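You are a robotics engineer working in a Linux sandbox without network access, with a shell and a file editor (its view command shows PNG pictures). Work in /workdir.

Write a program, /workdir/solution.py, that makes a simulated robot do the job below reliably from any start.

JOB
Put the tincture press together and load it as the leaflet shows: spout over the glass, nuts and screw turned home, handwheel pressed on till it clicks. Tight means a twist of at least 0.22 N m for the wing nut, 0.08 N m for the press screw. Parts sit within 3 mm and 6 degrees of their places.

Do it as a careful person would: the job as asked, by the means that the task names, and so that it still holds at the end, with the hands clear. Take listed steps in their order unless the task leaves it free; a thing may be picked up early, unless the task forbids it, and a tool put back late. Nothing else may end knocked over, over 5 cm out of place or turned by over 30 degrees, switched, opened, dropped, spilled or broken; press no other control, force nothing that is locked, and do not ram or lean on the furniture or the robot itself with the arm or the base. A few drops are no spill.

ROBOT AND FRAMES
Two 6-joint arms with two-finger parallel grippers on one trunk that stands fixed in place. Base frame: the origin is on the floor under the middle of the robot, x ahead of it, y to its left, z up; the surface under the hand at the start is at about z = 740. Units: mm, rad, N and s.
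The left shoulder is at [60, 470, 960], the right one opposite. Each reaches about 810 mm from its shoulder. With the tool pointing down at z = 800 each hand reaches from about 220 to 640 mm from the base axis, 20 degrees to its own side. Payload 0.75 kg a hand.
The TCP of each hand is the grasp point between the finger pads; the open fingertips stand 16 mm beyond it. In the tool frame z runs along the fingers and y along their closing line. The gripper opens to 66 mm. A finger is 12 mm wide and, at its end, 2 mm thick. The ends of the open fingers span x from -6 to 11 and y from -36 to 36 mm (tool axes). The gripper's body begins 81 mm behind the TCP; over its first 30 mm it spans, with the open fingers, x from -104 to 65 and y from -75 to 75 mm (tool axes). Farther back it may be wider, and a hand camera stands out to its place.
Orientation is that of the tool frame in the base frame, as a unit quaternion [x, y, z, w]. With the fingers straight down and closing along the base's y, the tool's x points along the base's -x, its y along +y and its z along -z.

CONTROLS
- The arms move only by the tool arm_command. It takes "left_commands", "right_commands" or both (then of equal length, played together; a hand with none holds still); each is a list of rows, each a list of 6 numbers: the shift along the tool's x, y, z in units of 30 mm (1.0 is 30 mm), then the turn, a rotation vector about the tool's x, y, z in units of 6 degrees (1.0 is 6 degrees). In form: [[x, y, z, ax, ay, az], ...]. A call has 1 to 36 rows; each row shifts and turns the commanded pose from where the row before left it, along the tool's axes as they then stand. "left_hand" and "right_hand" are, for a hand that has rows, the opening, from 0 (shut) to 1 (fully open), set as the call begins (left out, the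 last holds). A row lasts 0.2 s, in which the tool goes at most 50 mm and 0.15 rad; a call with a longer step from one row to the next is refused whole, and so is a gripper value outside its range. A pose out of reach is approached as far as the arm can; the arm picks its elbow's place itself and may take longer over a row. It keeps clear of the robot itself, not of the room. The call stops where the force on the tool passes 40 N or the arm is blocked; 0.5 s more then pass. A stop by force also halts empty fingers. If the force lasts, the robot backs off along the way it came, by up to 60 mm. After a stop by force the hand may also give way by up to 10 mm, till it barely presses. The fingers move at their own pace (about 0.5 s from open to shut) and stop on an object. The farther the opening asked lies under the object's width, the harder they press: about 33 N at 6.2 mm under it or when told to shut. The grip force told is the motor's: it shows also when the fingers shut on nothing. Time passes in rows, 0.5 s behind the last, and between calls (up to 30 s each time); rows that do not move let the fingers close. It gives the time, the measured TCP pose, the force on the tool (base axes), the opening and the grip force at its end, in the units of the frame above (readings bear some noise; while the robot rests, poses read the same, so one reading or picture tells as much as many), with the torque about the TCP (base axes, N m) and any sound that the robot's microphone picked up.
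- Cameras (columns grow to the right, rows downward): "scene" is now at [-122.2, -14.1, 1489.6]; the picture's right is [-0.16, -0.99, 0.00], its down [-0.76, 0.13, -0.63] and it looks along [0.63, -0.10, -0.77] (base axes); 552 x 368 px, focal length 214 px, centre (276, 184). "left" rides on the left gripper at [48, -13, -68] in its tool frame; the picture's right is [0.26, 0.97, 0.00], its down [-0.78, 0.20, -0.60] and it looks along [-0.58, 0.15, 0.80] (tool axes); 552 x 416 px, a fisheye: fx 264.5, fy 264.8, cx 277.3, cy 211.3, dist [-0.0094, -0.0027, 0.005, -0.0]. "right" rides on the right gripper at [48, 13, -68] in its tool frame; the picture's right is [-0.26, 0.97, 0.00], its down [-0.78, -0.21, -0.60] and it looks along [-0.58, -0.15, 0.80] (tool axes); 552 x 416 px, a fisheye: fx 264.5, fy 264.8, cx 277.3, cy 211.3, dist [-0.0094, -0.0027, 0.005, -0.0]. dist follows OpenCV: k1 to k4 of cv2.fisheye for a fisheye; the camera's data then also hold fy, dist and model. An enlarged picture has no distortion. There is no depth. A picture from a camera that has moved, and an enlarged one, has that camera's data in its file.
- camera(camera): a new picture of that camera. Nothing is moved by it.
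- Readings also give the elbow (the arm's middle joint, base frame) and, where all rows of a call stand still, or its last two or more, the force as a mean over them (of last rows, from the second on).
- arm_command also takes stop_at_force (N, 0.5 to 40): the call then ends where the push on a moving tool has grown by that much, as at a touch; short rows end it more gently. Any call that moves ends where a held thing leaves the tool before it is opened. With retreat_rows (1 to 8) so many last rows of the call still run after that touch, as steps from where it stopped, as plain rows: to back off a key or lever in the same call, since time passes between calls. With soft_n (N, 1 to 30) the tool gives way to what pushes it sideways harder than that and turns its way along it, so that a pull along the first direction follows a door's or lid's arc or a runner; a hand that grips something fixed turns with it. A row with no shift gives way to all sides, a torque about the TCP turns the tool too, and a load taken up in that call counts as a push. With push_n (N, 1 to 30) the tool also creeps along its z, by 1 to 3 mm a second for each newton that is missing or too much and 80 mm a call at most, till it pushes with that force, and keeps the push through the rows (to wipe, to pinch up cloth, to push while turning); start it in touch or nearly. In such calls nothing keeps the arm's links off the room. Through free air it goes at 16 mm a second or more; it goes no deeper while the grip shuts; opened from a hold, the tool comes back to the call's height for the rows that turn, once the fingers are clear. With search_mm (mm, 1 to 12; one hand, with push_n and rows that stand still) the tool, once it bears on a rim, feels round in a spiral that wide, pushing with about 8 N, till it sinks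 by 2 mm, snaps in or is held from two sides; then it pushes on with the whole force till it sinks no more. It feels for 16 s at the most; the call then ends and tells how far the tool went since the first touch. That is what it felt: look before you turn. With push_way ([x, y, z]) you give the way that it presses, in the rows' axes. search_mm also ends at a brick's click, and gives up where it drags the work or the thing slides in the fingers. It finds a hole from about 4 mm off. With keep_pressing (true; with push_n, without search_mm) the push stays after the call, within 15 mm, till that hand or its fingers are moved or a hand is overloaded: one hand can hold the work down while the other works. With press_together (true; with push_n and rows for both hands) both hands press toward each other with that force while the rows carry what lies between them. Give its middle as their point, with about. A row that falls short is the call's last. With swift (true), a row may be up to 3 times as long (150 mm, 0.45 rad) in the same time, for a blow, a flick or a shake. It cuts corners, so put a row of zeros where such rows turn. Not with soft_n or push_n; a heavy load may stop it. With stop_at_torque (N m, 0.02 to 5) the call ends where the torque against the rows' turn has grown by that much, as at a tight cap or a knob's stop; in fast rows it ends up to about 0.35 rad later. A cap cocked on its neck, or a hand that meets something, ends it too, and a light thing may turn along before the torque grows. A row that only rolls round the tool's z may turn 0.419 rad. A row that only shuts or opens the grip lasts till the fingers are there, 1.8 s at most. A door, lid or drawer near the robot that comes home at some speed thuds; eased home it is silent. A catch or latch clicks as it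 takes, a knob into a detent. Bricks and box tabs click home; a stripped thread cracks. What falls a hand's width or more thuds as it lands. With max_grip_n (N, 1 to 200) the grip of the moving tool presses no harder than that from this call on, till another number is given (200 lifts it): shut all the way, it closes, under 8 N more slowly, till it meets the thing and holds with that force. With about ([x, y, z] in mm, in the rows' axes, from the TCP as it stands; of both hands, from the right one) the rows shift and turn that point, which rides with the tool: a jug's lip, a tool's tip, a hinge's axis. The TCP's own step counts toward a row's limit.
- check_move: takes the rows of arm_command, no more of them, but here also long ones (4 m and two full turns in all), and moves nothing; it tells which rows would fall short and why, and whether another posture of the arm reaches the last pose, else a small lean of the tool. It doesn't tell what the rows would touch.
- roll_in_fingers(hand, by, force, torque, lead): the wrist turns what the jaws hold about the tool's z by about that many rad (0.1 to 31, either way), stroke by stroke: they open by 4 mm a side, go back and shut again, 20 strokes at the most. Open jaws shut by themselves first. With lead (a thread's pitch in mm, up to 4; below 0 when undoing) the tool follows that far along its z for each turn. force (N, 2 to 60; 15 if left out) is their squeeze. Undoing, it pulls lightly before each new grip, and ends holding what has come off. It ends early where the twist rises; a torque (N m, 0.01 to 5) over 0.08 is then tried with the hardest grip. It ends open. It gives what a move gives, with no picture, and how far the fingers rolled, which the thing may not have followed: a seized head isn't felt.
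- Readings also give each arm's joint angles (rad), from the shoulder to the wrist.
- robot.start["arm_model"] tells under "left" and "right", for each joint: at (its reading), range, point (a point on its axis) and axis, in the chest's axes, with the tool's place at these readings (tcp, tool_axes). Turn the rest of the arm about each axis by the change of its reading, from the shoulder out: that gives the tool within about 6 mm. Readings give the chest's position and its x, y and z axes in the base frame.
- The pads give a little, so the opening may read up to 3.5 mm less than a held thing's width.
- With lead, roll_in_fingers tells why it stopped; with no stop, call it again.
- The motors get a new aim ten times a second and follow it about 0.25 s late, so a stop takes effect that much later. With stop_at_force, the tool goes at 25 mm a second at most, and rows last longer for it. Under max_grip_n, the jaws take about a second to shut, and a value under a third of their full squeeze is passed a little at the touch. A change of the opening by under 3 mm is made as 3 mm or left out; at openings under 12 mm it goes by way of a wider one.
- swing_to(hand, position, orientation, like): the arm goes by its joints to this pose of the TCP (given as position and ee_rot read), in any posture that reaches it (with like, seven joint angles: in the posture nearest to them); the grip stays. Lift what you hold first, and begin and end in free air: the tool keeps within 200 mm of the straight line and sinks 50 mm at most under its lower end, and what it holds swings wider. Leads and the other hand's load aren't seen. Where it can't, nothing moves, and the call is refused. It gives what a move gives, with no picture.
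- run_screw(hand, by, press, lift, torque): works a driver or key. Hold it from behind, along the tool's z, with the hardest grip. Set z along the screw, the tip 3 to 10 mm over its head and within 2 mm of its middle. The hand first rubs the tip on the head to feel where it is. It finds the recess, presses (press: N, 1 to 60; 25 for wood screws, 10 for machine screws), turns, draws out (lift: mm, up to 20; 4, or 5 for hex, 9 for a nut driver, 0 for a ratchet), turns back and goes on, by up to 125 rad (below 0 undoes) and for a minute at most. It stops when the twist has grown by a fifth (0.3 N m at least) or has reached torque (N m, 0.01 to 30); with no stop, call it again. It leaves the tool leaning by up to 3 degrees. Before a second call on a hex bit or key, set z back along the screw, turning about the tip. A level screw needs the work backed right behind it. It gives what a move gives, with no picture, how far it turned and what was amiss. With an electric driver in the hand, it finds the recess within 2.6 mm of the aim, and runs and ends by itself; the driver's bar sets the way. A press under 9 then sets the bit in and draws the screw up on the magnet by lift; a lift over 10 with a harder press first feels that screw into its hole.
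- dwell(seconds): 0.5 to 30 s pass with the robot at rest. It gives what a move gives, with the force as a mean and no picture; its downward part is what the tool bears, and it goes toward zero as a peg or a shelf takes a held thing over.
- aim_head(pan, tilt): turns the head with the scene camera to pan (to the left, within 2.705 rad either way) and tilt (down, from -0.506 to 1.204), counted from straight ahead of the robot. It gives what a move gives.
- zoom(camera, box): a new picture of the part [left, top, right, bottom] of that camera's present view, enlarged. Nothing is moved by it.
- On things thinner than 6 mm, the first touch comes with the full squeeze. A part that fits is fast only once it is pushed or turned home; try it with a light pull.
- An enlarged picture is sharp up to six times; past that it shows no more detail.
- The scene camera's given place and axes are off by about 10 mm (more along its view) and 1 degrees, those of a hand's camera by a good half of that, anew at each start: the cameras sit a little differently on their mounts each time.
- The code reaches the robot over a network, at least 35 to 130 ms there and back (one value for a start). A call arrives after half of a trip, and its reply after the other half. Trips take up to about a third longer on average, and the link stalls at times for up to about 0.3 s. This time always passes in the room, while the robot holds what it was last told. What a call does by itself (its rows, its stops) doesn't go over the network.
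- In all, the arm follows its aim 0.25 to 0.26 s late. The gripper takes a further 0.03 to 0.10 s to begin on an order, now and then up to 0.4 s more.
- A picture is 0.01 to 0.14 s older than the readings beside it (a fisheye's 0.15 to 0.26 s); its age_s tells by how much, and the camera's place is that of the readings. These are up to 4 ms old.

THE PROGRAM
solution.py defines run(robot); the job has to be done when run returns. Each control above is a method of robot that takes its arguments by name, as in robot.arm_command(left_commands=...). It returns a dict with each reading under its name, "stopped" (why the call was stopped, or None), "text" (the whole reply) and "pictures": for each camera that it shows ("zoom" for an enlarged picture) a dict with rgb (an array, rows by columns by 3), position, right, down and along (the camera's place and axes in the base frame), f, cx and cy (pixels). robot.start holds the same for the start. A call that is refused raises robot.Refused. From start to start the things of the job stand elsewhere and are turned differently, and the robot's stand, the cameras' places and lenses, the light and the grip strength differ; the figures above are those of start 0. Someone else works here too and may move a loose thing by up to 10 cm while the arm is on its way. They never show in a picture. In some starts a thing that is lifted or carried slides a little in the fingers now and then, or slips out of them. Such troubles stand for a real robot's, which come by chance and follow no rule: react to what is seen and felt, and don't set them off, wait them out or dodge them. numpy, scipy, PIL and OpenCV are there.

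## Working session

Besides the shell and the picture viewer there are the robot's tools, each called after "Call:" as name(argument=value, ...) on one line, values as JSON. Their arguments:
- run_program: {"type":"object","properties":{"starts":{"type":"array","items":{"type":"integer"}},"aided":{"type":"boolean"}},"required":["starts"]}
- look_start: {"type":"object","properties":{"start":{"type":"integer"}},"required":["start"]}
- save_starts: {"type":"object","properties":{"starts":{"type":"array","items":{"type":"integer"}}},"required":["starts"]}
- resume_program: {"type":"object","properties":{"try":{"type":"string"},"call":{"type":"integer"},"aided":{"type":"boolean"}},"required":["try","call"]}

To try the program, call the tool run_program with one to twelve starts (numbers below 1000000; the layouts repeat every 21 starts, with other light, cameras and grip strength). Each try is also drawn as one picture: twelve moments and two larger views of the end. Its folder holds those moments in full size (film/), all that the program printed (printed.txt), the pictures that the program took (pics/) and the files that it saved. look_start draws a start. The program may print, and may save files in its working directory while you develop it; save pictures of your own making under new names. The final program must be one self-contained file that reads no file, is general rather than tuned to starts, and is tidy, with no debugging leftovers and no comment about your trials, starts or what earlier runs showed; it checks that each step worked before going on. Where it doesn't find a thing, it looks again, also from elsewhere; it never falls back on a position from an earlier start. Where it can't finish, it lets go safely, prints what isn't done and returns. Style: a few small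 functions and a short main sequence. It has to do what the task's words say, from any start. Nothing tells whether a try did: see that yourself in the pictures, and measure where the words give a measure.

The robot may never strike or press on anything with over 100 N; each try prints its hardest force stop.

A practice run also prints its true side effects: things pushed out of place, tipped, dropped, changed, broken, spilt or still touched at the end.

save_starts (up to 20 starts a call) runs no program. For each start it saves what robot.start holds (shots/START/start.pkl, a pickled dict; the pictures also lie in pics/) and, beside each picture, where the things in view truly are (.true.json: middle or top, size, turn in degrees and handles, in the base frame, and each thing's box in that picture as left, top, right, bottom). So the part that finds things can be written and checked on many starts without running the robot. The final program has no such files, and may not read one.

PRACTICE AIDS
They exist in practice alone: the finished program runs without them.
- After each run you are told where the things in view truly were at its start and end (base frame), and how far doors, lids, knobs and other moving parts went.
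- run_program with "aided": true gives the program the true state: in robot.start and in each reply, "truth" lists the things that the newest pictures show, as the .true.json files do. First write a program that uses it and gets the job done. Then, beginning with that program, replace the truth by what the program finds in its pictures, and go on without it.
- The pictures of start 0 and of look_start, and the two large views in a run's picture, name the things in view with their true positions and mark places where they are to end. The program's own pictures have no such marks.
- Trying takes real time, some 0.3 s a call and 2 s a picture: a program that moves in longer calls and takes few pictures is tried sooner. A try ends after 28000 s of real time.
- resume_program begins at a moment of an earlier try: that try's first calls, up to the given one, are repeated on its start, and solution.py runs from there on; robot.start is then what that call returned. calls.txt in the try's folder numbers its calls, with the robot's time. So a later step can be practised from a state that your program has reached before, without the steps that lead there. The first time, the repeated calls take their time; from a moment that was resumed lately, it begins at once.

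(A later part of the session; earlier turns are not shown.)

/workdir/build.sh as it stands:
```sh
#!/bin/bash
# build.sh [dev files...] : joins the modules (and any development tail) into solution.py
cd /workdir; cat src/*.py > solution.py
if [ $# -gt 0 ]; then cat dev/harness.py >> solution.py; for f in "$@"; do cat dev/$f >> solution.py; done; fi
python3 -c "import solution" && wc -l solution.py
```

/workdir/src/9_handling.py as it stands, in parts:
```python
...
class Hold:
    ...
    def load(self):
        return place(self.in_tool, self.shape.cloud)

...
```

```bash
cd /workdir && cat src/9_handling.py src/9s_base.py
```

```text
# ---------------------------------------------------------------- picking and placing

HOVER, RELAY = 45, 25      # the height to look from; the cost of setting a part down on the way
IN_HAND = np.array([2.5, 0.7, 2.5, 0.025, 0.06, 0.02])


def efforts(arm, grasps, places, terrain):
    """The cost of holding a part at each of the places by each of the grasps; infinite where the arm cannot."""
    tools = places[:, None] @ np.array([grasp.tool for grasp in grasps])
    openings = np.broadcast_to([grasp.opening for grasp in grasps], tools.shape[:2])
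    tilt, costs = PI - lean(tools), np.full(tools.shape[:2], np.inf)
    q, above = arm.inverse(tools), arm.inverse(pose(z=HOVER + 15) @ tools)
    able = (tilt < 0.95) & arm.allows(q, 0.07) & arm.allows(above, 0.03) & (abs(q - above).max(-1) < 1)
    costs[able] = (12 * tilt[able] + 25 * np.maximum(1.0 - above[able, 2], 0) + 20 * np.maximum(0.65 - q[able, 4], 0)
                   + terrain.crowding(arm, q[able], openings[able]))
    return costs


def free_spots(shape, room, count):
    """Poses on the table in which a shape can be set down, by a map of the room that there is round each place."""
    x, y = (RANDOM.permutation(np.argwhere(room > 30))[:20 * count] * CELL + MAP_CORNER).T
    spots = pose(x, y, TABLE, RANDOM.uniform(-PI, PI, len(x))) @ RANDOM.choice(shape.rests, len(x))
    return spots[room[cells(place(spots, shape.cloud))].min(1) > 20][:count]


def plan_carry(bench, part, goals, firm):
    """The first carry on the cheapest way to one of the goals: the arm, the grasp, the place and if it is a goal."""
    shape, terrain = part.shape, bench.terrain(part)
    places = np.concatenate([[part.pose], goals])
    costs = np.array([efforts(arm, shape.grasps, places, terrain) for arm in bench.arms])
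    costs[:, 1:, [firm and not grasp.firm for grasp in shape.grasps]] = np.inf
    if (costs[:, :1] + costs[:, 1:]).min(initial=np.inf) > RELAY + 10 and shape is not SCREW:
        shared = np.hypot(MAP_X - 60, abs(MAP_Y) + 470) < 690
        near = np.hypot(MAP_X - part.pose[0, 3], MAP_Y - part.pose[1, 3]) < 200
        count = 12000 // len(shape.grasps)
        spots = np.concatenate([free_spots(shape, terrain.free * zone, count // n) for zone, n in ((shared, 1), (near, 2))])
        places = np.concatenate([places, spots])
        costs = np.hstack([costs, [efforts(arm, shape.grasps, spots, terrain) for arm in bench.arms]])
    is_goal = np.arange(1, len(places)) <= len(goals)
    to_go = np.where(is_goal, 0, np.inf)
    for _ in range(2):
        holding = (costs[:, 1:] + to_go[:, None]).min(1, keepdims=True)
        to_go = np.where(is_goal, 0, (costs[:, 1:] + holding).min((0, 2)) + RELAY)
    total = costs[:, :1] + costs[:, 1:] + (to_go + norm(places[1:, :3, 3] - part.pose[:3, 3], axis=1) / 100)[:, None]
    if not np.isfinite(total.min()):
        raise Setback(f"no hand can take the {shape.name} there")
    a, n, g = np.unravel_index(total.argmin(), total.shape)
    note("plan", shape.name, bench.arms[a].name, part.pose[:2, 3], "goal" if is_goal[n] else "", places[n + 1][:3, 3], "cost %.0f+%.0f+%.0f" % (costs[a, 0, g], costs[a, n + 1, g], to_go[n]), "tilt %.2f" % (PI - lean(part.pose @ shape.grasps[g].tool)))
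    return bench.arms[a], shape.grasps[g], places[n + 1], is_goal[n]


class Hold:
    """A part in a hand."""

    def __init__(self, arm, part, grasp):
        self.arm, self.part, self.grasp, self.shape, self.origin = arm, part, grasp, part.shape, part.pose
        shift = (inv(arm.tool) @ part.pose @ grasp.tool)[:3, 3]
        self.in_tool = pose(shift[0], 0, shift[2]) @ inv(grasp.tool)

    @property
    def pose(self):
        return self.arm.tool @ self.in_tool

    @property
    def load(self):
        return place(self.in_tool, self.shape.cloud)

    def see(self):
        """Measure how the part sits between the fingers; whether it was found there."""
        view = self.arm.look(self.shape, self.pose)
        fits = [fit(view, self.shape, self.pose, scale * IN_HAND, axes=self.arm.tool @ pose(z=8)) for scale in (1, 3)]
        T, support = fits[int(fits[1][1] > fits[0][1] + 0.08)]
        note("hand", self.shape.name, "%.2f %.2f" % (fits[0][1], fits[1][1]), "gap", self.arm.gap, untwist(inv(view.tool) @ T @ self.grasp.tool) * DEG)
        if support >= self.shape.support - 0.1:
            self.in_tool = inv(view.tool) @ T
        return support >= self.shape.support - 0.1

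    def check(self):
        if not (-6 < self.arm.gap - self.grasp.width < 3 and self.see()):
            raise Setback(f"the {self.shape.name} does not sit right in the hand")


def approach(bench, arm, part, grasp):
    """Bring the open fingers round a part, aiming by the camera."""
    if abs(arm.gap - grasp.opening) > 3:
        arm.grip(grasp.opening)
    bench.travel(arm, pose(z=HOVER) @ part.pose @ grasp.tool)
    locate(bench, arm, part)
    for _ in range(3):
        tool = part.pose @ grasp.tool
        tips = place(tool, FINGER_POINTS)[:, 2].min()
        arm.settle(pose(z=np.clip(part.corners[:, 2].max() + 6 - tips, 10, HOVER)) @ tool, 1.3)
        if locate(bench, arm, part) < 1.5:
            break
    arm.glide(part.pose @ grasp.tool)
    note("at", untwist(inv(part.pose @ grasp.tool) @ arm.tool) * DEG)
    if arm.tool[2, 3] - arm.planned[2, 3] > 4.5:
        raise Setback(f"the fingers did not get round the {part.shape.name}")


def pick(bench, arm, part, grasp):
    approach(bench, arm, part, grasp)
    arm.grip(0, part.shape.squeeze)
    bench.hold, part.lost, part.mounted = Hold(arm, part, grasp), True, False
    arm.glide(pose(z=HOVER) @ arm.planned, 10)
    bench.hold.check()


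def release(arm, opening, rise=HOVER):
    """Take the strain off the arm, open the fingers and lift them."""
    arm.glide(arm.tool)
    arm.grip(opening)
    arm.glide(pose(z=rise) @ arm.planned)


def let_go(bench):
    hold, bench.hold = bench.hold, None
    bench.put(hold.part, hold.pose)
    release(hold.arm, hold.grasp.opening)


def lower(arm, goal, entry, drop=0):
    """Take the tool down to a goal, feeling for the way in if what it holds stands on an edge."""
    for depth in sorted({max(entry - 7, drop - 2.5), drop - 2.5}, reverse=True):
        arm.glide(pose(z=depth) @ goal, 5)
        note("depth", depth, (arm.tool - goal)[:3, 3], arm.force)
        if entry and arm.tool[2, 3] - goal[2, 3] > max(depth, drop) + 2.6:
            arm.push(6, search_mm=5)
            note("search", (arm.tool - goal)[:3, 3], arm.force, arm.reply["text"].split("head pan")[-1][:300])
            goal = pose(*(arm.tool - goal)[:2, 3]) @ goal


def set_down(bench, spot):
    hold, entry = bench.hold, 32 * (bench.hold.shape is SCREW)
    bench.travel(hold.arm, pose(z=entry + 25) @ spot @ inv(hold.in_tool))
    hold.see()
    hold.arm.settle(pose(z=entry + 10) @ spot @ inv(hold.in_tool), 1.5)
    lower(hold.arm, pose(z=-2.5) @ spot @ inv(hold.in_tool), entry)
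    let_go(bench)
    hold.part.pose = pose(*(hold.part.pose - spot)[:3, 3]) @ spot
    locate(bench, hold.arm, hold.part)


def fetch(bench, part, goals, firm):
    """Get the part into a hand that can hold it at one of the goals; gives that goal."""
    for _ in range(4):
        arm, grasp, spot, is_goal = plan_carry(bench, part, goals, firm)
        pick(bench, arm, part, grasp)
        if is_goal:
            return spot
        set_down(bench, spot)
    raise Setback(f"the {part.shape.name} does not get to its place")


def align(bench, seat, height):
    """Hold the part just over its seat, by what the camera shows of both; gives the tool's pose at the seat."""
    def over(z):
        return bench.base.pose @ pose(z=z) @ seat @ inv(hold.in_tool)

    hold = bench.hold
    bench.travel(hold.arm, over(height + 14))
    for turn in range(4):
        hold.check()
        locate(bench, hold.arm, bench.base)
        note("off", untwist(inv(bench.base.pose @ pose(z=height) @ seat) @ hold.pose) * DEG)
        if turn and apart(hold.arm.tool, over(height)) < 1.3:
            break
        hold.arm.settle(over(height))
    return over(0)


def sits(bench, part, slack=0):
    """Whether the part is on its seat, or at most `slack` above it."""
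    off = inv(bench.base.pose @ part.seat) @ part.pose
    turns = 0 if part.pitch else part.shape.turns
    turn = abs(np.angle(np.exp(1j * heading(off) * turns))) / max(turns, 1)
    errors = np.array([norm(place(off, np.array([[0, 0, part.shape.height / 2]]))[0, :2]), max(off[2, 3] - slack, -off[2, 3]), lean(off), turn])
    note("SITS", part.shape.name, errors * [1, 1, 57.3, 57.3], off[2, 3].round(1))
    return np.all(errors < np.array([2.7, 2.7, 0.09, 0.065]) * (3 if part.shape is BUNDLE else 1))


def put_on(bench, part):
    """Take a part to the press and lower it onto its seat."""
    seats = part.seat @ pose(yaw=around(24 if part.pitch else part.shape.turns or 24))
    goal = fetch(bench, part, bench.base.pose @ pose(z=part.drop) @ seats, True)
    arm, seat = bench.hold.arm, pose(z=-part.drop) @ inv(bench.base.pose) @ goal
    checkpoint(bench, part.shape.name + " held")
    lower(arm, align(bench, seat, part.entry + 4), part.entry, part.drop)
    let_go(bench)
    part.pose, part.mounted = bench.base.pose @ seat if part.shape is BUNDLE else part.pose, True
    locate(bench, arm, bench.base)
    locate(bench, arm, part)


# ---------------------------------------------------------------- sliding the base within reach

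WORKED_AT = np.array([(0, AXIS_Y, 0), (POSTS[0], AXIS_Y, 0), (POSTS[1], AXIS_Y, 0), (0, GLASS_Y, 0)])
UPRIGHT_REACH = np.array([515, 545, 545, 575])      # of a hand that points down at each of those points


def shortfall(bench, bases):
    """For each pose of the base, by how much the arms fall short of the work on it."""
    far = bench.from_shoulders(place(bases, WORKED_AT))
    screw = np.maximum(far[:, 0] - 650, bench.from_shoulders(bench.screw.pose[:3, 3]) - 700).min(1)
    return np.maximum((far.min(2) - UPRIGHT_REACH).max(1), screw)


def slides(start, post, shifts, count=12):
    """The poses that the base passes through, trailing like a cart, as its post is pulled by each of the shifts."""
    yaws, lever = [np.full(len(shifts), heading(start))], complex(post[0], post[1] - 15)
    for _ in range(count):
        across = np.imag(np.conj(lever * np.exp(1j * yaws[-1])) * (shifts @ [1, 1j]))
        yaws.append(yaws[-1] + across / count / (85**2 + abs(lever) ** 2))
    track = place(start, post[None])[0, :2] + shifts[:, None] * np.linspace(0, 1, count + 1)[:, None]
    return pose(track[..., 0], track[..., 1], TABLE, np.transpose(yaws)) @ pose(*-post)


def gaps(paths, part):
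    """How far the base's foot keeps from a part at each pose of the paths."""
    points = place(inv(paths), place(part.pose, part.shape.cloud[::3]))
    return (abs(points[..., :2]) - [100, 86]).max(-1).min(-1)


def in_the_way(paths, part):
    """For each path, by how much it comes too near to a part."""
    gap = gaps(paths, part)
    return (np.minimum(gap[..., :1] - 3 + np.linspace(0, 30, gap.shape[-1]), 22) - gap).max(-1).clip(0, None)


def slide_costs(bench, paths):
    ends = paths[:, -1]
    short, centre = shortfall(bench, ends), bench.from_shoulders(place(ends, WORKED_AT)[:, 0])
    costs = 2 * np.maximum(short + 28, 0) + 100 * (short > -5) + 3 * in_the_way(paths, bench.holder)
    costs += 0.03 * norm((ends - paths[:, 0])[:, :2, 3], axis=1) + 10 * abs(heading(inv(paths[:, 0]) @ ends))
    for part in bench.parts:
        stretch = 0.15 * (np.maximum(centre - 560, 0) + np.maximum(bench.from_shoulders(part.pose[:3, 3]) - 560, 0)).min(1)
        costs += 3 * stretch if part is bench.screw else np.where(in_the_way(paths, part), RELAY, np.minimum(stretch, RELAY))
    off_table = bench.beyond[cells(place(ends, rectangle(-100, 100, -86, 86, 0)))].max(1)
    return costs + 3 * np.maximum(off_table - 25, 0)


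def hemmed_in(bench, part, base):
    """Whether the finished press, at a pose, leaves the hands too little room to pick a part up."""
    things = [(FRAME, base), (SCREW, base @ bench.screw.seat), (HOLDER, bench.holder.pose)]
    crowded, alone = (min(efforts(arm, part.shape.grasps, part.pose[None], Terrain(some, bench.beyond)).min()
                          for arm in bench.arms) for some in (things, things[2:]))
    return crowded > alone + 25


def plan_slide(bench):
    """The arm, its grasp of a post, the tool's shift and the base's path for the best straight pull."""
    start, options = bench.base.pose, []
    targets = np.transpose(mesh(np.arange(220, 640, 20), np.arange(-360, 420, 20)))
    for post, grips in zip(WORKED_AT[1:3], np.split(np.array(BASE.grasps), 2)):
        shifts = targets - place(start, post[None])[0, :2]
        paths = slides(start, post, shifts)
        options += zip(slide_costs(bench, paths), shifts, paths, [grips] * len(shifts))
    best = np.inf, None
    for cost, shift, path, grips in sorted(options, key=lambda option: option[0])[:150]:
        if cost + 15 > best[0]:
            break
        stages = [(pose(*share * shift) @ start, [(BASE, T)] + bench.things(*bench.everything[2:], bench.base) + [(SCREW, bench.screw.pose)])
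                  for share, T in zip((0, 0.5, 1), path[::6])]
        costs = np.max([[efforts(arm, grips, T[None], terrain)[0] for arm in bench.arms]
                        for T, terrain in ((T, Terrain(things, bench.beyond)) for T, things in stages)], 0)
        if cost + costs.min() < best[0] and not hemmed_in(bench, bench.screw, path[-1]):
            a, g = np.unravel_index(costs.argmin(), costs.shape)
            best = cost + costs.min(), (bench.arms[a], grips[g], shift, path)
            note("slide", "%.0f+%.0f" % (cost, costs.min()), bench.arms[a].name, shift, path[-1][:2, 3], "turn %.0f" % (57.3 * heading(inv(start) @ path[-1])), "short", shortfall(bench, path[-1:]), "holder", gaps(path, bench.holder)[::3])
    if best[1] is None:
        raise Setback("no hand can slide the base within reach")
    return best[1]


def clear_way(bench, path):
    """Set aside the parts that lie in the base's path, or that the press would hem in at its end."""
    for part in bench.parts:
        if part is not bench.screw and (in_the_way(path, part) or gaps(path[-1], part) < 150 and hemmed_in(bench, part, path[-1])):
            terrain = Terrain(bench.things(part) + [(BASE, T) for T in path] + [(FRAME, path[-1])], bench.beyond)
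            spots = free_spots(part.shape, terrain.free - 8, 24000 // len(part.shape.grasps))
            firm, far = [grasp for grasp in part.shape.grasps if grasp.firm], bench.from_shoulders(path[-1, :3, 3])
            later = np.min([efforts(arm, firm, spots, terrain).min(1) + 0.15 * max(d - 560, 0) for arm, d in zip(bench.arms, far)], 0)
            set_down(bench, fetch(bench, part, spots[np.argsort(later)[:len(spots) // 3]], False))


def slide(bench, arm, grasp, shift, path):
    approach(bench, arm, bench.base, grasp)
    arm.grip(0)
    note("post", arm.gap)
    arm.glide(pose(*shift + 8 * unit(shift)) @ arm.planned, 8)
    note("slid", arm.gap, arm.force, (arm.tool - arm.planned)[:3, 3], arm.reply["stopped"])
    bench.put(bench.base, path[-1])
    release(arm, grasp.opening)
    views, bench.base.lost = bench.views_round(path[-1]), True
    if not any(inspect(bench, bench.base, guess) for guess in guesses(views, BASE, bench.things(), 1)):
        raise Setback("the base is not where it was pulled to")
    note("SLID", untwist(inv(path[-1]) @ bench.base.pose) * DEG, shortfall(bench, bench.base.pose[None]))


def bring_base_near(bench):
    """Slide the base to where upright hands reach its studs and its screw."""
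    for _ in range(4):
        if shortfall(bench, bench.base.pose[None])[0] <= 0 and not hemmed_in(bench, bench.screw, bench.base.pose):
            bench.sight_base(3)
            return clear_way(bench, bench.base.pose[None])
        plan = plan_slide(bench)
        clear_way(bench, plan[-1])
        checkpoint(bench, "slide")
        slide(bench, *plan)
    raise Setback("the base does not come within reach")
```

```bash
cd /workdir && cat src/9t_threads.py src/9z_main.py dev/note.py dev/tell.py dev/all.py dev/data.py dev/t27.py dev/t28.py dev/t30.py
```

```text
# ---------------------------------------------------------------- turning and pressing

def upright_grasp(bench, part):
    """The arm and the grasp that put the wrist's last axis on the part's own, with room to roll both ways."""
    options = []
    upright = [grasp for grasp in part.shape.grasps if grasp.firm and lean(grasp.tool) > PI - 0.01]
    for arm in bench.arms:
        for grasp, cost in zip(upright, efforts(arm, upright, part.pose[None], bench.terrain(part))[0]):
            tool = pose(*-grasp.tool[:2, 3]) @ grasp.tool
            roll = arm.side * arm.inverse(part.pose @ tool)[5]
            options.append((cost + 20 * abs(roll + 0.3), arm, Grasp(tool, grasp.width, grasp.opening)))
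    cost, arm, grasp = min(options, key=lambda option: option[0])
    if not np.isfinite(cost):
        raise Setback(f"no hand can turn the {part.shape.name}")
    return arm, grasp


def tighten(arm, twist_wanted):
    """Turn on in small steps; whether the wrist's reading reached the wanted twist."""
    for _ in range(30):
        arm.send(np.vstack([arm.roll(0.035), np.zeros((2, 6))]))
        tell(arm, np.eye(4), "more")
        if arm.torque >= twist_wanted:
            return True
    return False


def turn_home(bench, part):
    """Turn a part down its thread in half turns, following its lead, until it is tight."""
    arm, grasp = upright_grasp(bench, part)
    approach(bench, arm, part, grasp)
    to_go = (part.pose - bench.base.pose @ part.seat)[2, 3]
    friction = [0.1]
    note("to go", to_go)
    for stroke in range(int(2 * part.drop / part.pitch) + 8):
        angle = max(2 - arm.side * arm.plan[5], 0.1)
        depth = np.clip(angle / (2 * PI) * part.pitch + (stroke == 0), 0, max(to_go, 0))
        share, to_go = np.linspace(0, 1, 9), to_go - depth
        rows = arm.rows(arm.inverse(arm.planned @ pose(z=share * depth, yaw=share * angle)), turn=0.14)
        stopped = not arm.send(np.vstack([np.zeros(6), rows]), 0, stop_at_torque=max(part.twist, 0.12))
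        tell(arm, bench.base.pose @ part.seat @ grasp.tool, "turn %d" % stroke)
        part.pose = bench.base.pose @ part.seat @ pose(z=max(to_go, 0), yaw=heading(inv(bench.base.pose) @ arm.tool @ inv(grasp.tool)))
        if stopped and tighten(arm, part.twist + 0.12 + np.median(friction)):
            part.pose = bench.base.pose @ part.seat @ pose(yaw=heading(inv(bench.base.pose) @ arm.tool @ inv(grasp.tool)))
            release(arm, grasp.opening)
            locate(bench, arm, bench.base)
            locate(bench, arm, part)
            return
        arm.send(np.vstack([np.zeros(6), arm.roll(-PI)]), grasp.opening)
        friction.append(abs(arm.torque))
    raise Setback(f"the {part.shape.name} does not come tight")


def press_home(bench, part):
    """Press on the handwheel's hub with the shut fingertips until it clicks."""
    tips = grasps(0, part.shape.height, ANY_WAY, part.shape.height, 0, 0, (0, 0.15))
    costs = np.array([efforts(arm, tips, part.pose[None], bench.terrain(part))[0] for arm in bench.arms])
    a, g = np.unravel_index(costs.argmin(), costs.shape)
    arm, tool = bench.arms[a], tips[g].tool
    bench.travel(arm, pose(z=25) @ part.pose @ tool)
    locate(bench, arm, part)
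    arm.grip(0)
    arm.settle(pose(z=8) @ part.pose @ tool, 1.5)
    arm.glide(part.pose @ tool, 5)
    for force in (18, 24, 30, 30):
        if not any(hand.heard_snap for hand in bench.arms):
            arm.push(force)
            tell(arm, part.pose @ tool, "press %d" % force)
    release(arm, 0)
    arm.grip(WIDEST)
    if not any(hand.heard_snap for hand in bench.arms):
        raise Setback("the handwheel does not click")


# ---------------------------------------------------------------- the job

def mount(bench, part):
    """Put one part on the press and make it fast, from whatever state it is in."""
    if part is bench.wheel:
        if not inspect(bench, bench.screw, bench.screw.pose):
            raise Setback("the screw's square cannot be made out")
        part.seat = pose(*part.seat[:3, 3], heading(inv(bench.base.pose) @ bench.screw.pose))
        for arm in bench.arms:
            arm.heard_snap &= part.mounted
    slack = part.drop + 3 if part.pitch or part is bench.wheel else 0
    if not sits(bench, part, slack):
        put_on(bench, part)
        if not sits(bench, part, slack):
            raise Setback(f"the {part.shape.name} did not go into its place")
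    part.mounted = True
    checkpoint(bench, part.shape.name + " on")
    if part.pitch:
        turn_home(bench, part)
    if part is bench.wheel:
        press_home(bench, part)
    if slack and not sits(bench, part):
        raise Setback(f"the {part.shape.name} is not home")


def free_hands(bench):
    """Put back what is still held, and lift the open fingers off whatever they are at."""
    hold = bench.hold
    if hold and hold.arm.gap > max(hold.grasp.width - 15, 1.5):
        try:
            set_down(bench, hold.origin)
        except Setback:
            if bench.hold:
                let_go(bench)
    elif hold:
        bench.hold, hold.part.pose = None, pose(*hold.pose[:2, 3], hold.origin[2, 3]) @ pose(*-hold.origin[:3, 3]) @ hold.origin
    for arm in bench.arms:
        if arm.tool[2, 3] < TABLE + 270:
            arm.restart()
            release(arm, arm.gap + 8, 50)
        arm.grip(WIDEST)


def persist(bench, step, *arguments):
    """Do a step; after a setback, free the hands, find what is lost and try again."""
    for tries_left in range(5, -1, -1):
        try:
            for part in bench.everything:
                if part.lost and step is not survey:
                    find(bench, part)
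            return step(bench, *arguments)
        except Setback as setback:
            note("SETBACK", setback, [arm.reply["stopped"] for arm in bench.arms])
            free_hands(bench)
            if not tries_left:
                raise


def work(bench, first=0):
    if not first:
        persist(bench, survey)
        checkpoint(bench, "surveyed")
    if first < 2:
        persist(bench, bring_base_near)
    for n, part in list(enumerate(bench.parts))[max(first - 2, 0):]:
        checkpoint(bench, "step%d" % (n + 2))
        persist(bench, mount, part)
    for arm in bench.arms:
        bench.park(arm)

NOTES = []; CHECKS = {}; FIRST = [0]; DEG = np.array([1, 1, 1, 57.3, 57.3, 57.3])
def calls(): return FIRST[0] + len(LOG.log) - 1
def note(*a):
    NOTES.append(' '.join(str(np.round(x, 1)) if isinstance(x, np.ndarray) else str(x) for x in (calls(),) + a))
def snapshot(b):
    h = b.hold
    return dict(call=calls(), beyond=b.beyond.astype(np.float16)[::4, ::4], bases=list(b.bases), seat=b.wheel.seat,
                sightings=[(b.arms.index(v.arm), v.read, v.in_tool, T, n) for v, T, n in b.sightings],
                arms=[{k: np.copy(v) for k, v in vars(a).items() if k in ('offsets', 'mount_error', 'sag', 'aim', 'plan', 'way', 'fingers_seen', 'heard_snap')} for a in b.arms],
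                parts=[(p.pose, p.mounted, p.lost) for p in b.everything],
                hold=h and (b.arms.index(h.arm), b.parts.index(h.part), h.grasp.__dict__, h.in_tool, h.origin))
def restore(b, st):
    import types
    for a, d in zip(b.arms, st['arms']): vars(a).update(d)
    for p, (T, m, l) in zip(b.everything, st['parts']): p.pose, p.mounted, p.lost = T, m, l
    b.beyond = st['beyond'].astype(np.float32).repeat(4, 0).repeat(4, 1); b.bases = st['bases']; b.wheel.seat = st['seat']
    b.sightings = [(types.SimpleNamespace(arm=b.arms[a], read=r, in_tool=i), T, n) for a, r, i, T, n in st['sightings']]
    if st['hold']:
        a, p, g, T, o = st['hold']; h = b.hold = Hold.__new__(Hold)
        h.arm, h.part, h.grasp, h.shape, h.in_tool, h.origin = b.arms[a], b.parts[p], Grasp(**g), b.parts[p].shape, T, o
def checkpoint(b, name): CHECKS[name] = snapshot(b); note('CHECKPOINT', name)
def wrap(body, resume=None):
    """resume: (run folder, checkpoint name or None)"""
    def run(robot):
        global LOG
        t0 = time.time(); LOG = Logged(robot); origin = robot.start
        if resume:
            folder = '/workdir/runs/' + resume[0]
            whole = pickle.load(open(folder + '/state.pkl', 'rb')); st = whole['checks'][resume[1]] if resume[1] else whole
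            FIRST[0] = st['call']; origin = whole['origin']
            now = LOG.start; LOG.start = origin; b = Bench(LOG); LOG.start = now
            for a in b.arms: a.take(now if 'left_position' in now else origin)
            restore(b, st)
        else: b = Bench(LOG)
        try: body(b)
        except Exception: import traceback; NOTES.append(traceback.format_exc()); print(NOTES[-1].splitlines()[-1])
        LOG.save(); open('notes.txt', 'w').write('\n'.join(NOTES) + '\n')
        pickle.dump(dict(snapshot(b), checks=CHECKS, origin=origin), open('state.pkl', 'wb'))
        print('real %d' % (time.time() - t0), sum('SETBACK' in n for n in NOTES), 'setbacks')
    return run
def tell(arm, goal, tag):
    t = arm.reply['text']; snd = [l for l in t.splitlines() if any(w in l.lower() for w in ('heard',))]
    note(tag, (arm.tool - goal)[:3, 3], 'roll %.3f aim %.3f' % (arm.side * arm.read[5], arm.side * arm.aim[5]), arm.force, 'tq %.2f' % arm.torque, 'gap', arm.gap, 't', arm.reply['time'], arm.reply['stopped'] or '', *snd)
run = wrap(work)
import sys, pickle, json, glob, os, time
sys.path.insert(0,'/workdir')
import numpy as np, cv2
from PIL import Image
import types
S=types.ModuleType('S'); sys.modules['S']=S
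exec(compile(''.join(open(f).read() for f in sorted(glob.glob('/workdir/src/*.py'))),'S','exec'),S.__dict__)
from S import *
np.set_printoptions(precision=2, suppress=True, linewidth=220)
def picture(f):
    p=json.load(open(f.replace('.png','.json'))); p['rgb']=np.array(Image.open(f).convert('RGB')); return p
class Stub: pass
def load_run(run):
    """arms, views (with .file, .call) of a logged run"""
    log=pickle.load(open(run+'/log.pkl','rb')); r=Stub()
    if log[0][0]=='start': r.start=dict(log[0][2]); log=log[1:]
    else: r.start=pickle.load(open('/workdir/shots/%s/start.pkl'%run.split('start')[-1],'rb'))
    r.start['pictures']={h:picture(f'{run}/pics/000_{h}.png') for h in ('left','right')}
    arms={h:Arm(r,h) for h in ('left','right')}
    files=[f for f in sorted(glob.glob(run+'/pics/*.png')) if '/000_' not in f]; views=[]; k=0
    for i,(name,kw,out) in enumerate(log):
        if 'left_position' in out:
            for a in arms.values(): a.take(out)
        if name in('camera','zoom'):
            if kw['camera']!='scene':
                v=View(arms[kw['camera']],picture(files[k])); v.file=files[k]; v.call=i+1; v.truth=out.get('truth'); views.append(v)
            k+=1
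    return arms,views,log
def truths(s):
    T=[]
    for c in ('scene','left','right'):
        for t in json.load(open(f'/workdir/shots/{s}/pics/000_{c}.true.json'))['things']:
            if not any(u['name']==t['name'] and u['centre']==t['centre'] for u in T): T.append(t)
    return T
KEY={'base':'BASE','glass':'GLASS','pan':'PAN','disc':'DISC','sleeve':'SLEEVE','bundle':'BUNDLE','plate':'PLATE','crossbar':'BAR','nut':'NUT','screw':'SCREW','handwheel':'WHEEL','holder':'HOLDER'}
def true_pose(t):
    k=KEY.get(t['name'].split()[-1])
    if not k: return None,None
    sh=getattr(S,k); T=pose(*t['centre'][:2],TABLE,np.radians(t['yaw']))
    if k=='PAN': T=T@pose(y=18)
    if k=='NUT': T=T@sh.rests[0]
    if k=='SCREW': T=T@pose(z=8)
    return sh,T
def overlay(v,items,scale=1.0,gamma=0.8):
    im=cv2.resize((255*v.rgb**gamma).astype(np.uint8),None,fx=scale,fy=scale,interpolation=cv2.INTER_CUBIC)
    for i,(sh,T) in enumerate(items):
        _,uv,_=v.outline(sh,T,[o for j,o in enumerate(items) if j!=i])
        for u in uv: cv2.circle(im,tuple(np.round(((u+.5)*scale-.5)*16).astype(int).tolist()),18,[(255,0,255),(0,255,0),(0,255,255),(255,255,0)][i%4],-1,cv2.LINE_AA,4)
    return im
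def sheet(ims,cols,out='/workdir/pics/a.png'):
    h=max(i.shape[0] for i in ims); w=max(i.shape[1] for i in ims); R=-(-len(ims)//cols); o=np.zeros((R*h,cols*w,3),np.uint8)
    for k,i in enumerate(ims):
        if i.ndim==2: i=np.dstack([i]*3)
        o[k//cols*h:k//cols*h+i.shape[0],k%cols*w:k%cols*w+i.shape[1]]=i
    Image.fromarray(o).save(out)
STARTS=[0,2,3,4,5,7,9,11,13,14,15,17]
S.pickle=pickle; exec(open('/workdir/dev/note.py').read(),S.__dict__); DEG=S.DEG
def load_bench(run, check=None):
    whole=pickle.load(open('/workdir/runs/%s/state.pkl'%run,'rb')); st=whole['checks'][check] if check else whole
    r=Stub(); r.start=whole['origin']; b=Bench(r); S.restore(b,st)
    for a in b.arms: a.read=a.plan
    return b
def true_bench(s):
    r=Stub(); r.start=pickle.load(open('/workdir/shots/%s/start.pkl'%s,'rb')); b=Bench(r)
    for t in truths(s):
        sh,T=true_pose(t)
        for p in b.everything:
            if p.shape is sh and p.lost: b.put(p,T); break
    if b.holder.lost and not b.screw.lost: b.put(b.holder,b.screw.pose@pose(z=-8))
    if b.screw.lost and not b.holder.lost: b.put(b.screw,b.holder.pose@pose(z=8))
    b.mark_out()
    return b
S.note=lambda *a: print(*[np.round(x,1) if isinstance(x,np.ndarray) else x for x in a]); S.checkpoint=lambda *a: None
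from data import *
LINES=[]
S.note=lambda *a: LINES.append(' '.join(str(np.round(x) if isinstance(x,np.ndarray) else x) for x in a))
def pick(b,arm,part,grasp): b.held=part; part.lost=True
def set_down(b,spot): b.put(b.held,spot)
def slide(b,arm,grasp,shift,path): b.put(b.base,path[-1]); PATHS.append(path)
S.pick,S.set_down,S.slide=pick,set_down,slide; S.Bench.sight_base=lambda *a:0
for s in map(int,sys.argv[1:]):
    b=true_bench(s); LINES.clear(); PATHS=[]; t0=time.time()
    missing=[p.shape.name for p in b.everything if p.lost]; b.parts=[p for p in b.parts if not p.lost]; before=b.things(); msg='ok'
    try:
        S.bring_base_near(b); after=b.things(); n0=len(LINES); t1=time.time()
        for part in b.parts:
            seats=part.seat@pose(yaw=around(24 if part.pitch else part.shape.turns or 24))
            goal=S.fetch(b,part,b.base.pose@pose(z=part.drop)@seats,True); b.put(part,pose(z=-part.drop*(not part.pitch))@goal); part.mounted=True
            if part.pitch: S.upright_grasp(b,part); part.pose=pose(z=-part.drop)@goal
    except Setback as e: msg=str(e); after=b.things(); n0=len(LINES); t1=time.time()
    print(s,msg,missing,'%.0f+%.0fs'%(t1-t0,time.time()-t1),'aside',sum(l.startswith('plan') for l in LINES[:n0]),'carries',len(LINES)-n0,'slides',len(PATHS),[l for l in LINES if l.startswith('slide')][-1:],flush=True)
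    pickle.dump(([(k.name,T) for k,T in before],[(k.name,T) for k,T in after],PATHS,list(LINES)),open('/tmp/plan%d.pkl'%s,'wb'))
from data import *
SH={k.name:k for k in (BASE,GLASS,PAN,DISC,SLEEVE,BUNDLE,PLATE,BAR,NUT,SCREW,WHEEL,HOLDER)}
ims=[]; K=.36
for s in map(int,sys.argv[1:]):
    before,after,paths,lines=pickle.load(open('/tmp/plan%d.pkl'%s,'rb'))
    im=np.full((230,470,3),255,np.uint8); P=lambda p:np.round(np.c_[260-p[:,1]*K,290-p[:,0]*K]*16).astype(np.int32)
    for side in(1,-1):
        c=P(np.array([[60,470*side]]))[0]
        for r in(515,650): cv2.circle(im,tuple(c.tolist()),int(r*K*16),(200,200,200),1,cv2.LINE_AA,4)
    for path in paths:
        for T in path[::2]: cv2.polylines(im,[P(place(T,rectangle(-100,100,-86,86,0)))],True,(190,200,255),1,cv2.LINE_AA,4)
    for lst,fill in((before,0),(after,1)):
      for n,T in lst:
        sh=SH[n]; col={'blue':(60,90,200),'green':(0,150,0),'red':(220,0,0),'pine':(230,160,0),'dark':(0,0,0),'herb':(150,150,0),'clear':(0,200,200)}.get(sh.colour,(150,150,150))
        if sh is NUT: col=(200,0,200)
        h=cv2.convexHull(P(place(T,sh.corners)))
        cv2.fillConvexPoly(im,h,col,cv2.LINE_AA,4) if fill else cv2.polylines(im,[h],True,col,1,cv2.LINE_AA,4)
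        if sh is BASE:
            for x in POSTS: cv2.circle(im,tuple(P(place(T,np.array([[x,AXIS_Y,0]])))[0].tolist()),40,(255,255,255) if fill else col,-1,cv2.LINE_AA,4)
    cv2.putText(im,str(s),(4,16),0,.55,(0,0,0),1); ims.append(im)
sheet(ims,4)
from data import *
for s in range(20):
  b=true_bench(s)
  for p in b.parts:
    if p.lost: continue
    ter=b.terrain(p); G=p.shape.grasps
    c=np.array([efforts(a,G,p.pose[None],ter)[0] for a in b.arms]); free=Terrain([],b.beyond); c0=np.array([efforts(a,G,p.pose[None],free)[0] for a in b.arms])
    if c.min()>20:
        print(s,p.shape.name,p.pose[:2,3],'far',b.from_shoulders(p.pose[:3,3]),'cost %.0f alone %.0f'%(c.min(),c0.min()),'n',np.isfinite(c).sum(),np.isfinite(c0).sum())
        if not np.isfinite(c.min()):
          for a in b.arms:
            T=p.pose@np.array([g.tool for g in G]); q=a.inverse(T); qa=a.inverse(pose(z=60)@T)
            for k in np.where((PI-lean(T)<.95)&(q[:,2]>.55))[0][:14]: print('    ',a.name,'tilt %.2f'%(PI-lean(T[k])),q[k],qa[k,2].round(2),ter.crowding(a,q[k:k+1],G[k].opening))
```

```bash
cd /workdir && python3 -c "
import pickle
s=pickle.load(open('shots/0/start.pkl','rb'))
for j in s['arm_model']['right']['joints'] if isinstance(s['arm_model']['right'],dict) and 'joints' in s['arm_model']['right'] else [s['arm_model']['right']]: print(j)
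"; cat dev/harness.py; cd dev && python3 t30.py 2>&1 | head -70
```

```text
{'at': [0.70616, 0.11868, 0.0, 1.46625, 0.00209, 1.57725, 0.70127], 'range': [[-3.05433, 3.05433], [-1.81514, 1.22173], [0.0, 0.0], [0.03491, 3.10669], [-3.05433, 3.05433], [-1.8326, 2.19911], [-3.05433, 3.05433]], 'point': [[60.0, -470.0, -48.0], [60.0, -470.0, 0.0], [60.0, -470.0, 0.0], [132.0, -408.6, 290.8], [284.2, -278.8, 288.0], [360.2, -214.0, 286.6], [358.5, -215.2, 181.9]], 'axis': [[0.0, 0.0, 1.0], [-0.6489, 0.7609, 0.0], [0.0, 0.0, 0.0], [-0.6489, 0.7609, 0.0], [0.7608, 0.6488, -0.014], [-0.6489, 0.7609, 0.0022], [-0.017, -0.0116, -0.9998]], 'slides': [False, False, False, False, False, False, False], 'tcp': [356.9, -216.3, 86.9], 'tool_axes': [[-0.9999, -0.004, 0.0162], [-0.0041, 0.9999, -0.0116], [-0.0162, -0.0116, -0.9998]]}


# ================================================================ development harness
import pickle, time, os, sys
from PIL import Image
np.set_printoptions(precision=2, suppress=True, linewidth=220)
class Logged:
    def __init__(s, robot):
        s.r = robot; s.start = robot.start; s.Refused = robot.Refused; s.log = [('start', {}, s.slim(robot.start))]; s.truth = {}; s.note(robot.start)
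    def slim(s, out):
        return {k: (v if k != 'pictures' else {c: {a: b for a, b in p.items() if a != 'rgb'} for c, p in v.items()}) for k, v in out.items()}
    def note(s, out):
        for t in out.get('truth') or []: s.truth[t['name']] = t
    def __getattr__(s, name):
        def call(**kw):
            out = getattr(s.r, name)(**kw); s.log.append((name, kw, s.slim(out))); s.note(out); return out
        return call
    def save(s): pickle.dump(s.log, open('log.pkl', 'wb'))
4 wing nut [ 571.66 -117.24] far [778.88 621.48] cost inf alone 7 n 0 8
     right tilt 0.70 [ 0.78  1.1   0.95 -0.81  0.93 -1.56] 0.98 [inf]
     right tilt 0.85 [ 0.82  1.11  1.01 -1.04  0.93 -1.36] 1.05 [inf]
     right tilt 0.85 [ 0.81  1.11  1.   -1.03  0.93  1.76] 1.03 [inf]
     right tilt 0.70 [ 0.77  1.1   0.94 -0.8   0.94  1.56] 0.95 [inf]
     right tilt 0.80 [ 0.42  0.94  1.31  1.16  0.6  -1.7 ] 1.33 [inf]
     right tilt 0.55 [ 0.48  0.97  1.12  0.57  0.71 -1.12] 1.12 [inf]
     right tilt 0.30 [ 0.54  1.09  0.81  0.22  1.02 -0.78] 0.78 [inf]
     right tilt 0.30 [0.53 1.07 0.86 0.23 0.99 2.35] 0.84 [inf]
     right tilt 0.55 [0.47 0.96 1.15 0.59 0.69 1.99] 1.16 [inf]
     right tilt 0.80 [0.42 0.94 1.33 1.18 0.59 1.4 ] 1.35 [inf]
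8 crossbar [ 664. -267.] far [952.88 637.2 ] cost inf alone 5 n 0 33
     right tilt 0.80 [ 0.1   1.21  0.74  0.87  1.12 -1.67] 0.77 [inf]
     right tilt 0.60 [ 0.15  1.21  0.63  0.62  1.16 -1.46] 0.64 [inf]
     right tilt 0.60 [0.14 1.21 0.66 0.63 1.15 1.66] 0.67 [inf]
     right tilt 0.80 [0.09 1.21 0.75 0.88 1.12 1.45] 0.79 [inf]
     right tilt 0.70 [ 0.12  1.17  0.72  0.75  1.14 -1.56] 0.72 [inf]
     right tilt 0.55 [ 0.16  1.19  0.61  0.56  1.2  -1.41] 0.59 [inf]
     right tilt 0.55 [ 0.49  1.15  0.72 -0.57  1.12 -1.74] 0.7 [inf]
     right tilt 0.70 [ 0.54  1.13  0.82 -0.76  1.07 -1.57] 0.82 [inf]
     right tilt 0.40 [ 0.43  1.08  0.81 -0.36  1.02 -2.12] 0.78 [inf]
     right tilt 0.55 [ 0.47  1.02  0.99 -0.57  0.86 -1.92] 0.97 [inf]
     right tilt 0.70 [ 0.51  0.99  1.11 -0.84  0.78 -1.66] 1.11 [inf]
     right tilt 0.40 [ 0.4   1.    0.96 -0.28  0.86 -2.42] 0.93 [inf]
     right tilt 0.55 [ 0.43  0.94  1.15 -0.51  0.65 -2.2 ] 1.14 [inf]
     right tilt 0.70 [ 0.46  0.91  1.29 -0.87  0.52 -1.83] 1.29 [inf]
13 crossbar [645. 116.] far [683.77 828.02] cost inf alone 10 n 0 7
     left tilt 0.70 [ 0.38  1.24  0.57  0.68  0.99 -1.23] 0.57 [9.]
     left tilt 0.70 [ 0.42  1.09  0.89  0.66  0.68 -1.06] 0.89 [inf]
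     left tilt 0.55 [ 0.45  1.18  0.64  0.39  0.9  -0.79] 0.61 [9.]
     left tilt 0.70 [ 0.48  1.02  1.04  0.48  0.46 -0.68] 1.04 [inf]
     left tilt 0.55 [ 0.5   1.1   0.8   0.24  0.73 -0.45] 0.78 [30.]
     left tilt 0.70 [ 0.54  1.    1.08 -0.01  0.37  0.01] 1.08 [inf]
     left tilt 0.55 [ 0.54  1.08  0.85 -0.    0.67  0.01] 0.83 [inf]
     left tilt 0.70 [ 0.61  1.02  1.03 -0.48  0.46  0.7 ] 1.03 [inf]
     left tilt 0.55 [ 0.59  1.1   0.8  -0.25  0.73  0.46] 0.78 [inf]
     left tilt 0.70 [ 0.67  1.09  0.88 -0.66  0.69  1.06] 0.89 [inf]
     left tilt 0.55 [ 0.64  1.18  0.63 -0.4   0.9   0.8 ] 0.61 [inf]
     left tilt 0.70 [ 0.71  1.25  0.56 -0.67  1.    1.23] 0.56 [inf]
     left tilt 0.70 [0.37 1.23 0.62 0.69 0.97 1.88] 0.63 [9.]
     left tilt 0.55 [0.45 1.15 0.7  0.41 0.86 2.32] 0.69 [9.]
13 wing nut [532.22   1.52] far [665.18 667.32] cost inf alone 10 n 0 6
     left tilt 0.80 [ 0.92  1.03  1.11 -1.    0.52  1.4 ] 1.14 [inf]
     left tilt 0.55 [ 0.88  1.11  0.83 -0.42  0.77  0.82] 0.83 [inf]
     left tilt 0.55 [ 0.88  1.09  0.88 -0.44  0.75 -2.29] 0.88 [inf]
     left tilt 0.80 [ 0.93  1.03  1.14 -1.04  0.51 -1.7 ] 1.16 [inf]
     right tilt 0.85 [ 0.63  1.    1.22  1.23  0.5  -1.65] 1.25 [inf]
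     right tilt 0.70 [ 0.66  1.01  1.11  0.79  0.56 -1.2 ] 1.13 [inf]
     right tilt 0.70 [0.65 1.01 1.14 0.82 0.54 1.9 ] 1.16 [inf]
     right tilt 0.85 [0.63 1.   1.24 1.27 0.5  1.45] 1.28 [inf]
```

```bash
cd /workdir && ./build.sh note.py tell.py all.py
```

```text
1570 solution.py
```

Call:
run_program(starts=[14,0,2,5])

```text
start 14: the program ran to its end; ended at 1058 s after 453 calls; force stops 0; side effects: none; picture: runs/030_start14/film.png
truly, at the start (base frame, mm): tincture press base middle [447.0, 294.0, 844.0], turned -3.0 degrees; dram glass middle [274.0, 582.0, 762.0], turned 78.0 degrees; spouted drip pan middle [410.0, 493.0, 749.0], turned -85.0 degrees; grooved drain disc middle [290.0, 491.0, 745.0], turned 83.0 degrees; perforated sleeve middle [406.0, 671.0, 772.0], turned 128.0 degrees; muslin herb bundle middle [532.0, 534.0, 760.0], turned 94.0 degrees; black press plate middle [318.0, 24.0, 757.0], turned -85.0 degrees; green crossbar middle [543.0, 149.0, 751.0], turned 12.0 degrees; wing nut middle [479.0, -48.0, 748.0], turned 93.0 degrees; wing nut middle [431.0, -104.0, 748.0], turned 100.0 degrees; press screw middle [526.0, 35.0, 803.0], turned -89.0 degrees; red handwheel middle [266.0, 129.0, 750.0], turned 139.0 degrees; press screw holder middle [526.0, 35.0, 760.0], turned -89.0 degrees
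truly, at the end (base frame, mm): tincture press base middle [446.0, 294.0, 844.0], turned -4.0 degrees; dram glass middle [442.0, 235.0, 770.0], turned -91.0 degrees; spouted drip pan middle [447.0, 301.0, 805.0], turned -4.0 degrees; perforated sleeve middle [447.0, 319.0, 832.0], turned 44.0 degrees; black press plate middle [447.0, 319.0, 867.0], turned -165.0 degrees; green crossbar middle [448.0, 319.0, 926.0], turned -4.0 degrees; wing nut middle [282.0, 30.0, 747.0], turned 151.0 degrees; wing nut middle [373.0, 324.0, 944.0], turned 58.0 degrees; press screw middle [526.0, 35.0, 803.0], turned -89.0 degrees; red handwheel middle [266.0, 129.0, 750.0], turned 139.0 degrees; press screw holder middle [526.0, 35.0, 760.0], turned -89.0 degrees
<run_path>.Setback: the fingers did not get round the wing nut
real 909 6 setbacks

start 0: the program ran to its end; ended at 1339 s after 593 calls; force stops 0; side effects: none; picture: runs/030_start0/film.png
truly, at the start (base frame, mm): tincture press base middle [608.0, -79.0, 844.0], turned 93.0 degrees; dram glass middle [322.0, 360.0, 762.0], turned 3.0 degrees; spouted drip pan middle [405.0, 95.0, 749.0], turned 114.0 degrees; grooved drain disc middle [266.0, 125.0, 745.0], turned -76.0 degrees; perforated sleeve middle [325.0, 261.0, 772.0], turned -2.0 degrees; muslin herb bundle middle [412.0, 358.0, 760.0], turned -26.0 degrees; black press plate middle [373.0, -337.0, 757.0], turned -75.0 degrees; green crossbar middle [332.0, -155.0, 751.0], turned 94.0 degrees; wing nut middle [377.0, -9.0, 748.0], turned -178.0 degrees; wing nut middle [438.0, -98.0, 748.0], turned -107.0 degrees; press screw middle [468.0, -268.0, 803.0], turned -73.0 degrees; red handwheel middle [234.0, -338.0, 750.0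], turned -23.0 degrees; press screw holder middle [468.0, -268.0, 760.0], turned -73.0 degrees
truly, at the end (base frame, mm): tincture press base middle [331.0, -67.0, 844.0], turned 166.0 degrees; dram glass middle [346.0, -10.0, 770.0], turned 31.0 degrees; spouted drip pan middle [330.0, -75.0, 805.0], turned 165.0 degrees; perforated sleeve middle [326.0, -92.0, 832.0], turned 120.0 degrees; black press plate middle [326.0, -91.0, 867.0], turned 93.0 degrees; green crossbar middle [322.0, -169.0, 755.0], turned 165.0 degrees; wing nut middle [527.0, 121.0, 751.0], turned 8.0 degrees; wing nut middle [285.0, -282.0, 747.0], turned -45.0 degrees; press screw middle [468.0, -268.0, 803.0], turned -73.0 degrees; press screw holder middle [468.0, -268.0, 760.0], turned -73.0 degrees
<run_path>.Setback: the crossbar cannot be found
real 1023 8 setbacks

start 2: the program ran to its end; ended at 695 s after 254 calls; force stops 0; side effects: none; picture: runs/030_start2/film.png
truly, at the start (base frame, mm): tincture press base middle [590.0, 25.0, 844.0], turned 105.0 degrees; dram glass middle [354.0, 24.0, 762.0], turned 57.0 degrees; spouted drip pan middle [617.0, 290.0, 749.0], turned -11.0 degrees; grooved drain disc middle [340.0, 332.0, 745.0], turned 64.0 degrees; perforated sleeve middle [432.0, 286.0, 772.0], turned -83.0 degrees; muslin herb bundle middle [395.0, 426.0, 760.0], turned -117.0 degrees; black press plate middle [405.0, 191.0, 757.0], turned -80.0 degrees; green crossbar middle [390.0, -330.0, 751.0], turned -150.0 degrees; wing nut middle [293.0, -157.0, 748.0], turned -3.0 degrees; wing nut middle [347.0, -123.0, 748.0], turned -81.0 degrees; press screw middle [596.0, -152.0, 803.0], turned -124.0 degrees; red handwheel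 middle [435.0, -216.0, 750.0], turned 68.0 degrees; press screw holder middle [596.0, -153.0, 760.0], turned -124.0 degrees; tincture press leaflet middle [826.0, 326.0, 873.0], turned -89.0 degrees
truly, at the end (base frame, mm): tincture press base middle [533.0, -10.0, 844.0], turned 68.0 degrees; dram glass middle [309.0, 203.0, 762.0], turned -75.0 degrees; spouted drip pan middle [617.0, 290.0, 749.0], turned -11.0 degrees; grooved drain disc middle [340.0, 332.0, 745.0], turned 64.0 degrees; perforated sleeve middle [432.0, 286.0, 772.0], turned -83.0 degrees; muslin herb bundle middle [395.0, 426.0, 760.0], turned -117.0 degrees; black press plate middle [519.0, 236.0, 757.0], turned -135.0 degrees; green crossbar middle [390.0, -330.0, 751.0], turned -150.0 degrees; wing nut middle [293.0, -157.0, 748.0], turned -3.0 degrees; wing nut middle [301.0, -66.0, 747.0], turned 165.0 degrees; press screw middle [590.0, -169.0, 803.0], turned -104.0 degrees; red handwheel middle [435.0, -216.0, 750.0], turned 68.0 degrees; press screw holder middle [590.0, -169.0, 760.0], turned -104.0 degrees
<run_path>.Setback: the fingers did not get round the wing nut
real 556 6 setbacks

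start 5: the program ran to its end; ended at 1189 s after 444 calls; force stops 1, the hardest at 50 N; side effects: none; picture: runs/030_start5/film.png
truly, at the start (base frame, mm): tincture press base middle [492.0, -82.0, 844.0], turned -77.0 degrees; dram glass middle [316.0, 395.0, 762.0], turned 29.0 degrees; spouted drip pan middle [337.0, 113.0, 749.0], turned -80.0 degrees; grooved drain disc middle [275.0, 274.0, 745.0], turned 174.0 degrees; perforated sleeve middle [480.0, 206.0, 772.0], turned -7.0 degrees; muslin herb bundle middle [364.0, 243.0, 760.0], turned 175.0 degrees; black press plate middle [286.0, -30.0, 757.0], turned 11.0 degrees; green crossbar middle [323.0, -304.0, 751.0], turned 84.0 degrees; wing nut middle [310.0, -127.0, 748.0], turned 33.0 degrees; wing nut middle [297.0, -501.0, 748.0], turned 45.0 degrees; press screw middle [595.0, -303.0, 803.0], turned -126.0 degrees; red handwheel middle [250.0, -351.0, 750.0], turned -93.0 degrees; press screw holder middle [595.0, -303.0, 760.0], turned -126.0 degrees
truly, at the end (base frame, mm): tincture press base middle [407.0, 133.0, 844.0], turned 126.0 degrees; dram glass middle [454.0, 167.0, 770.0], turned 179.0 degrees; spouted drip pan middle [374.0, 153.0, 810.0], turned -152.0 degrees; grooved drain disc middle [275.0, 274.0, 745.0], turned 174.0 degrees; perforated sleeve middle [463.0, 285.0, 772.0], turned -34.0 degrees; muslin herb bundle middle [354.0, 252.0, 760.0], turned 159.0 degrees; black press plate middle [439.0, -293.0, 757.0], turned 10.0 degrees; green crossbar middle [323.0, -304.0, 751.0], turned 84.0 degrees; wing nut middle [448.0, -363.0, 751.0], turned 178.0 degrees; wing nut middle [297.0, -501.0, 748.0], turned 45.0 degrees; press screw middle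 [595.0, -303.0, 803.0], turned -126.0 degrees; red handwheel middle [250.0, -351.0, 750.0], turned -93.0 degrees; tincture press leaflet middle [759.0, 221.0, 873.0], turned -96.0 degrees
<run_path>.Setback: the pan cannot be found
real 877 6 setbacks
```

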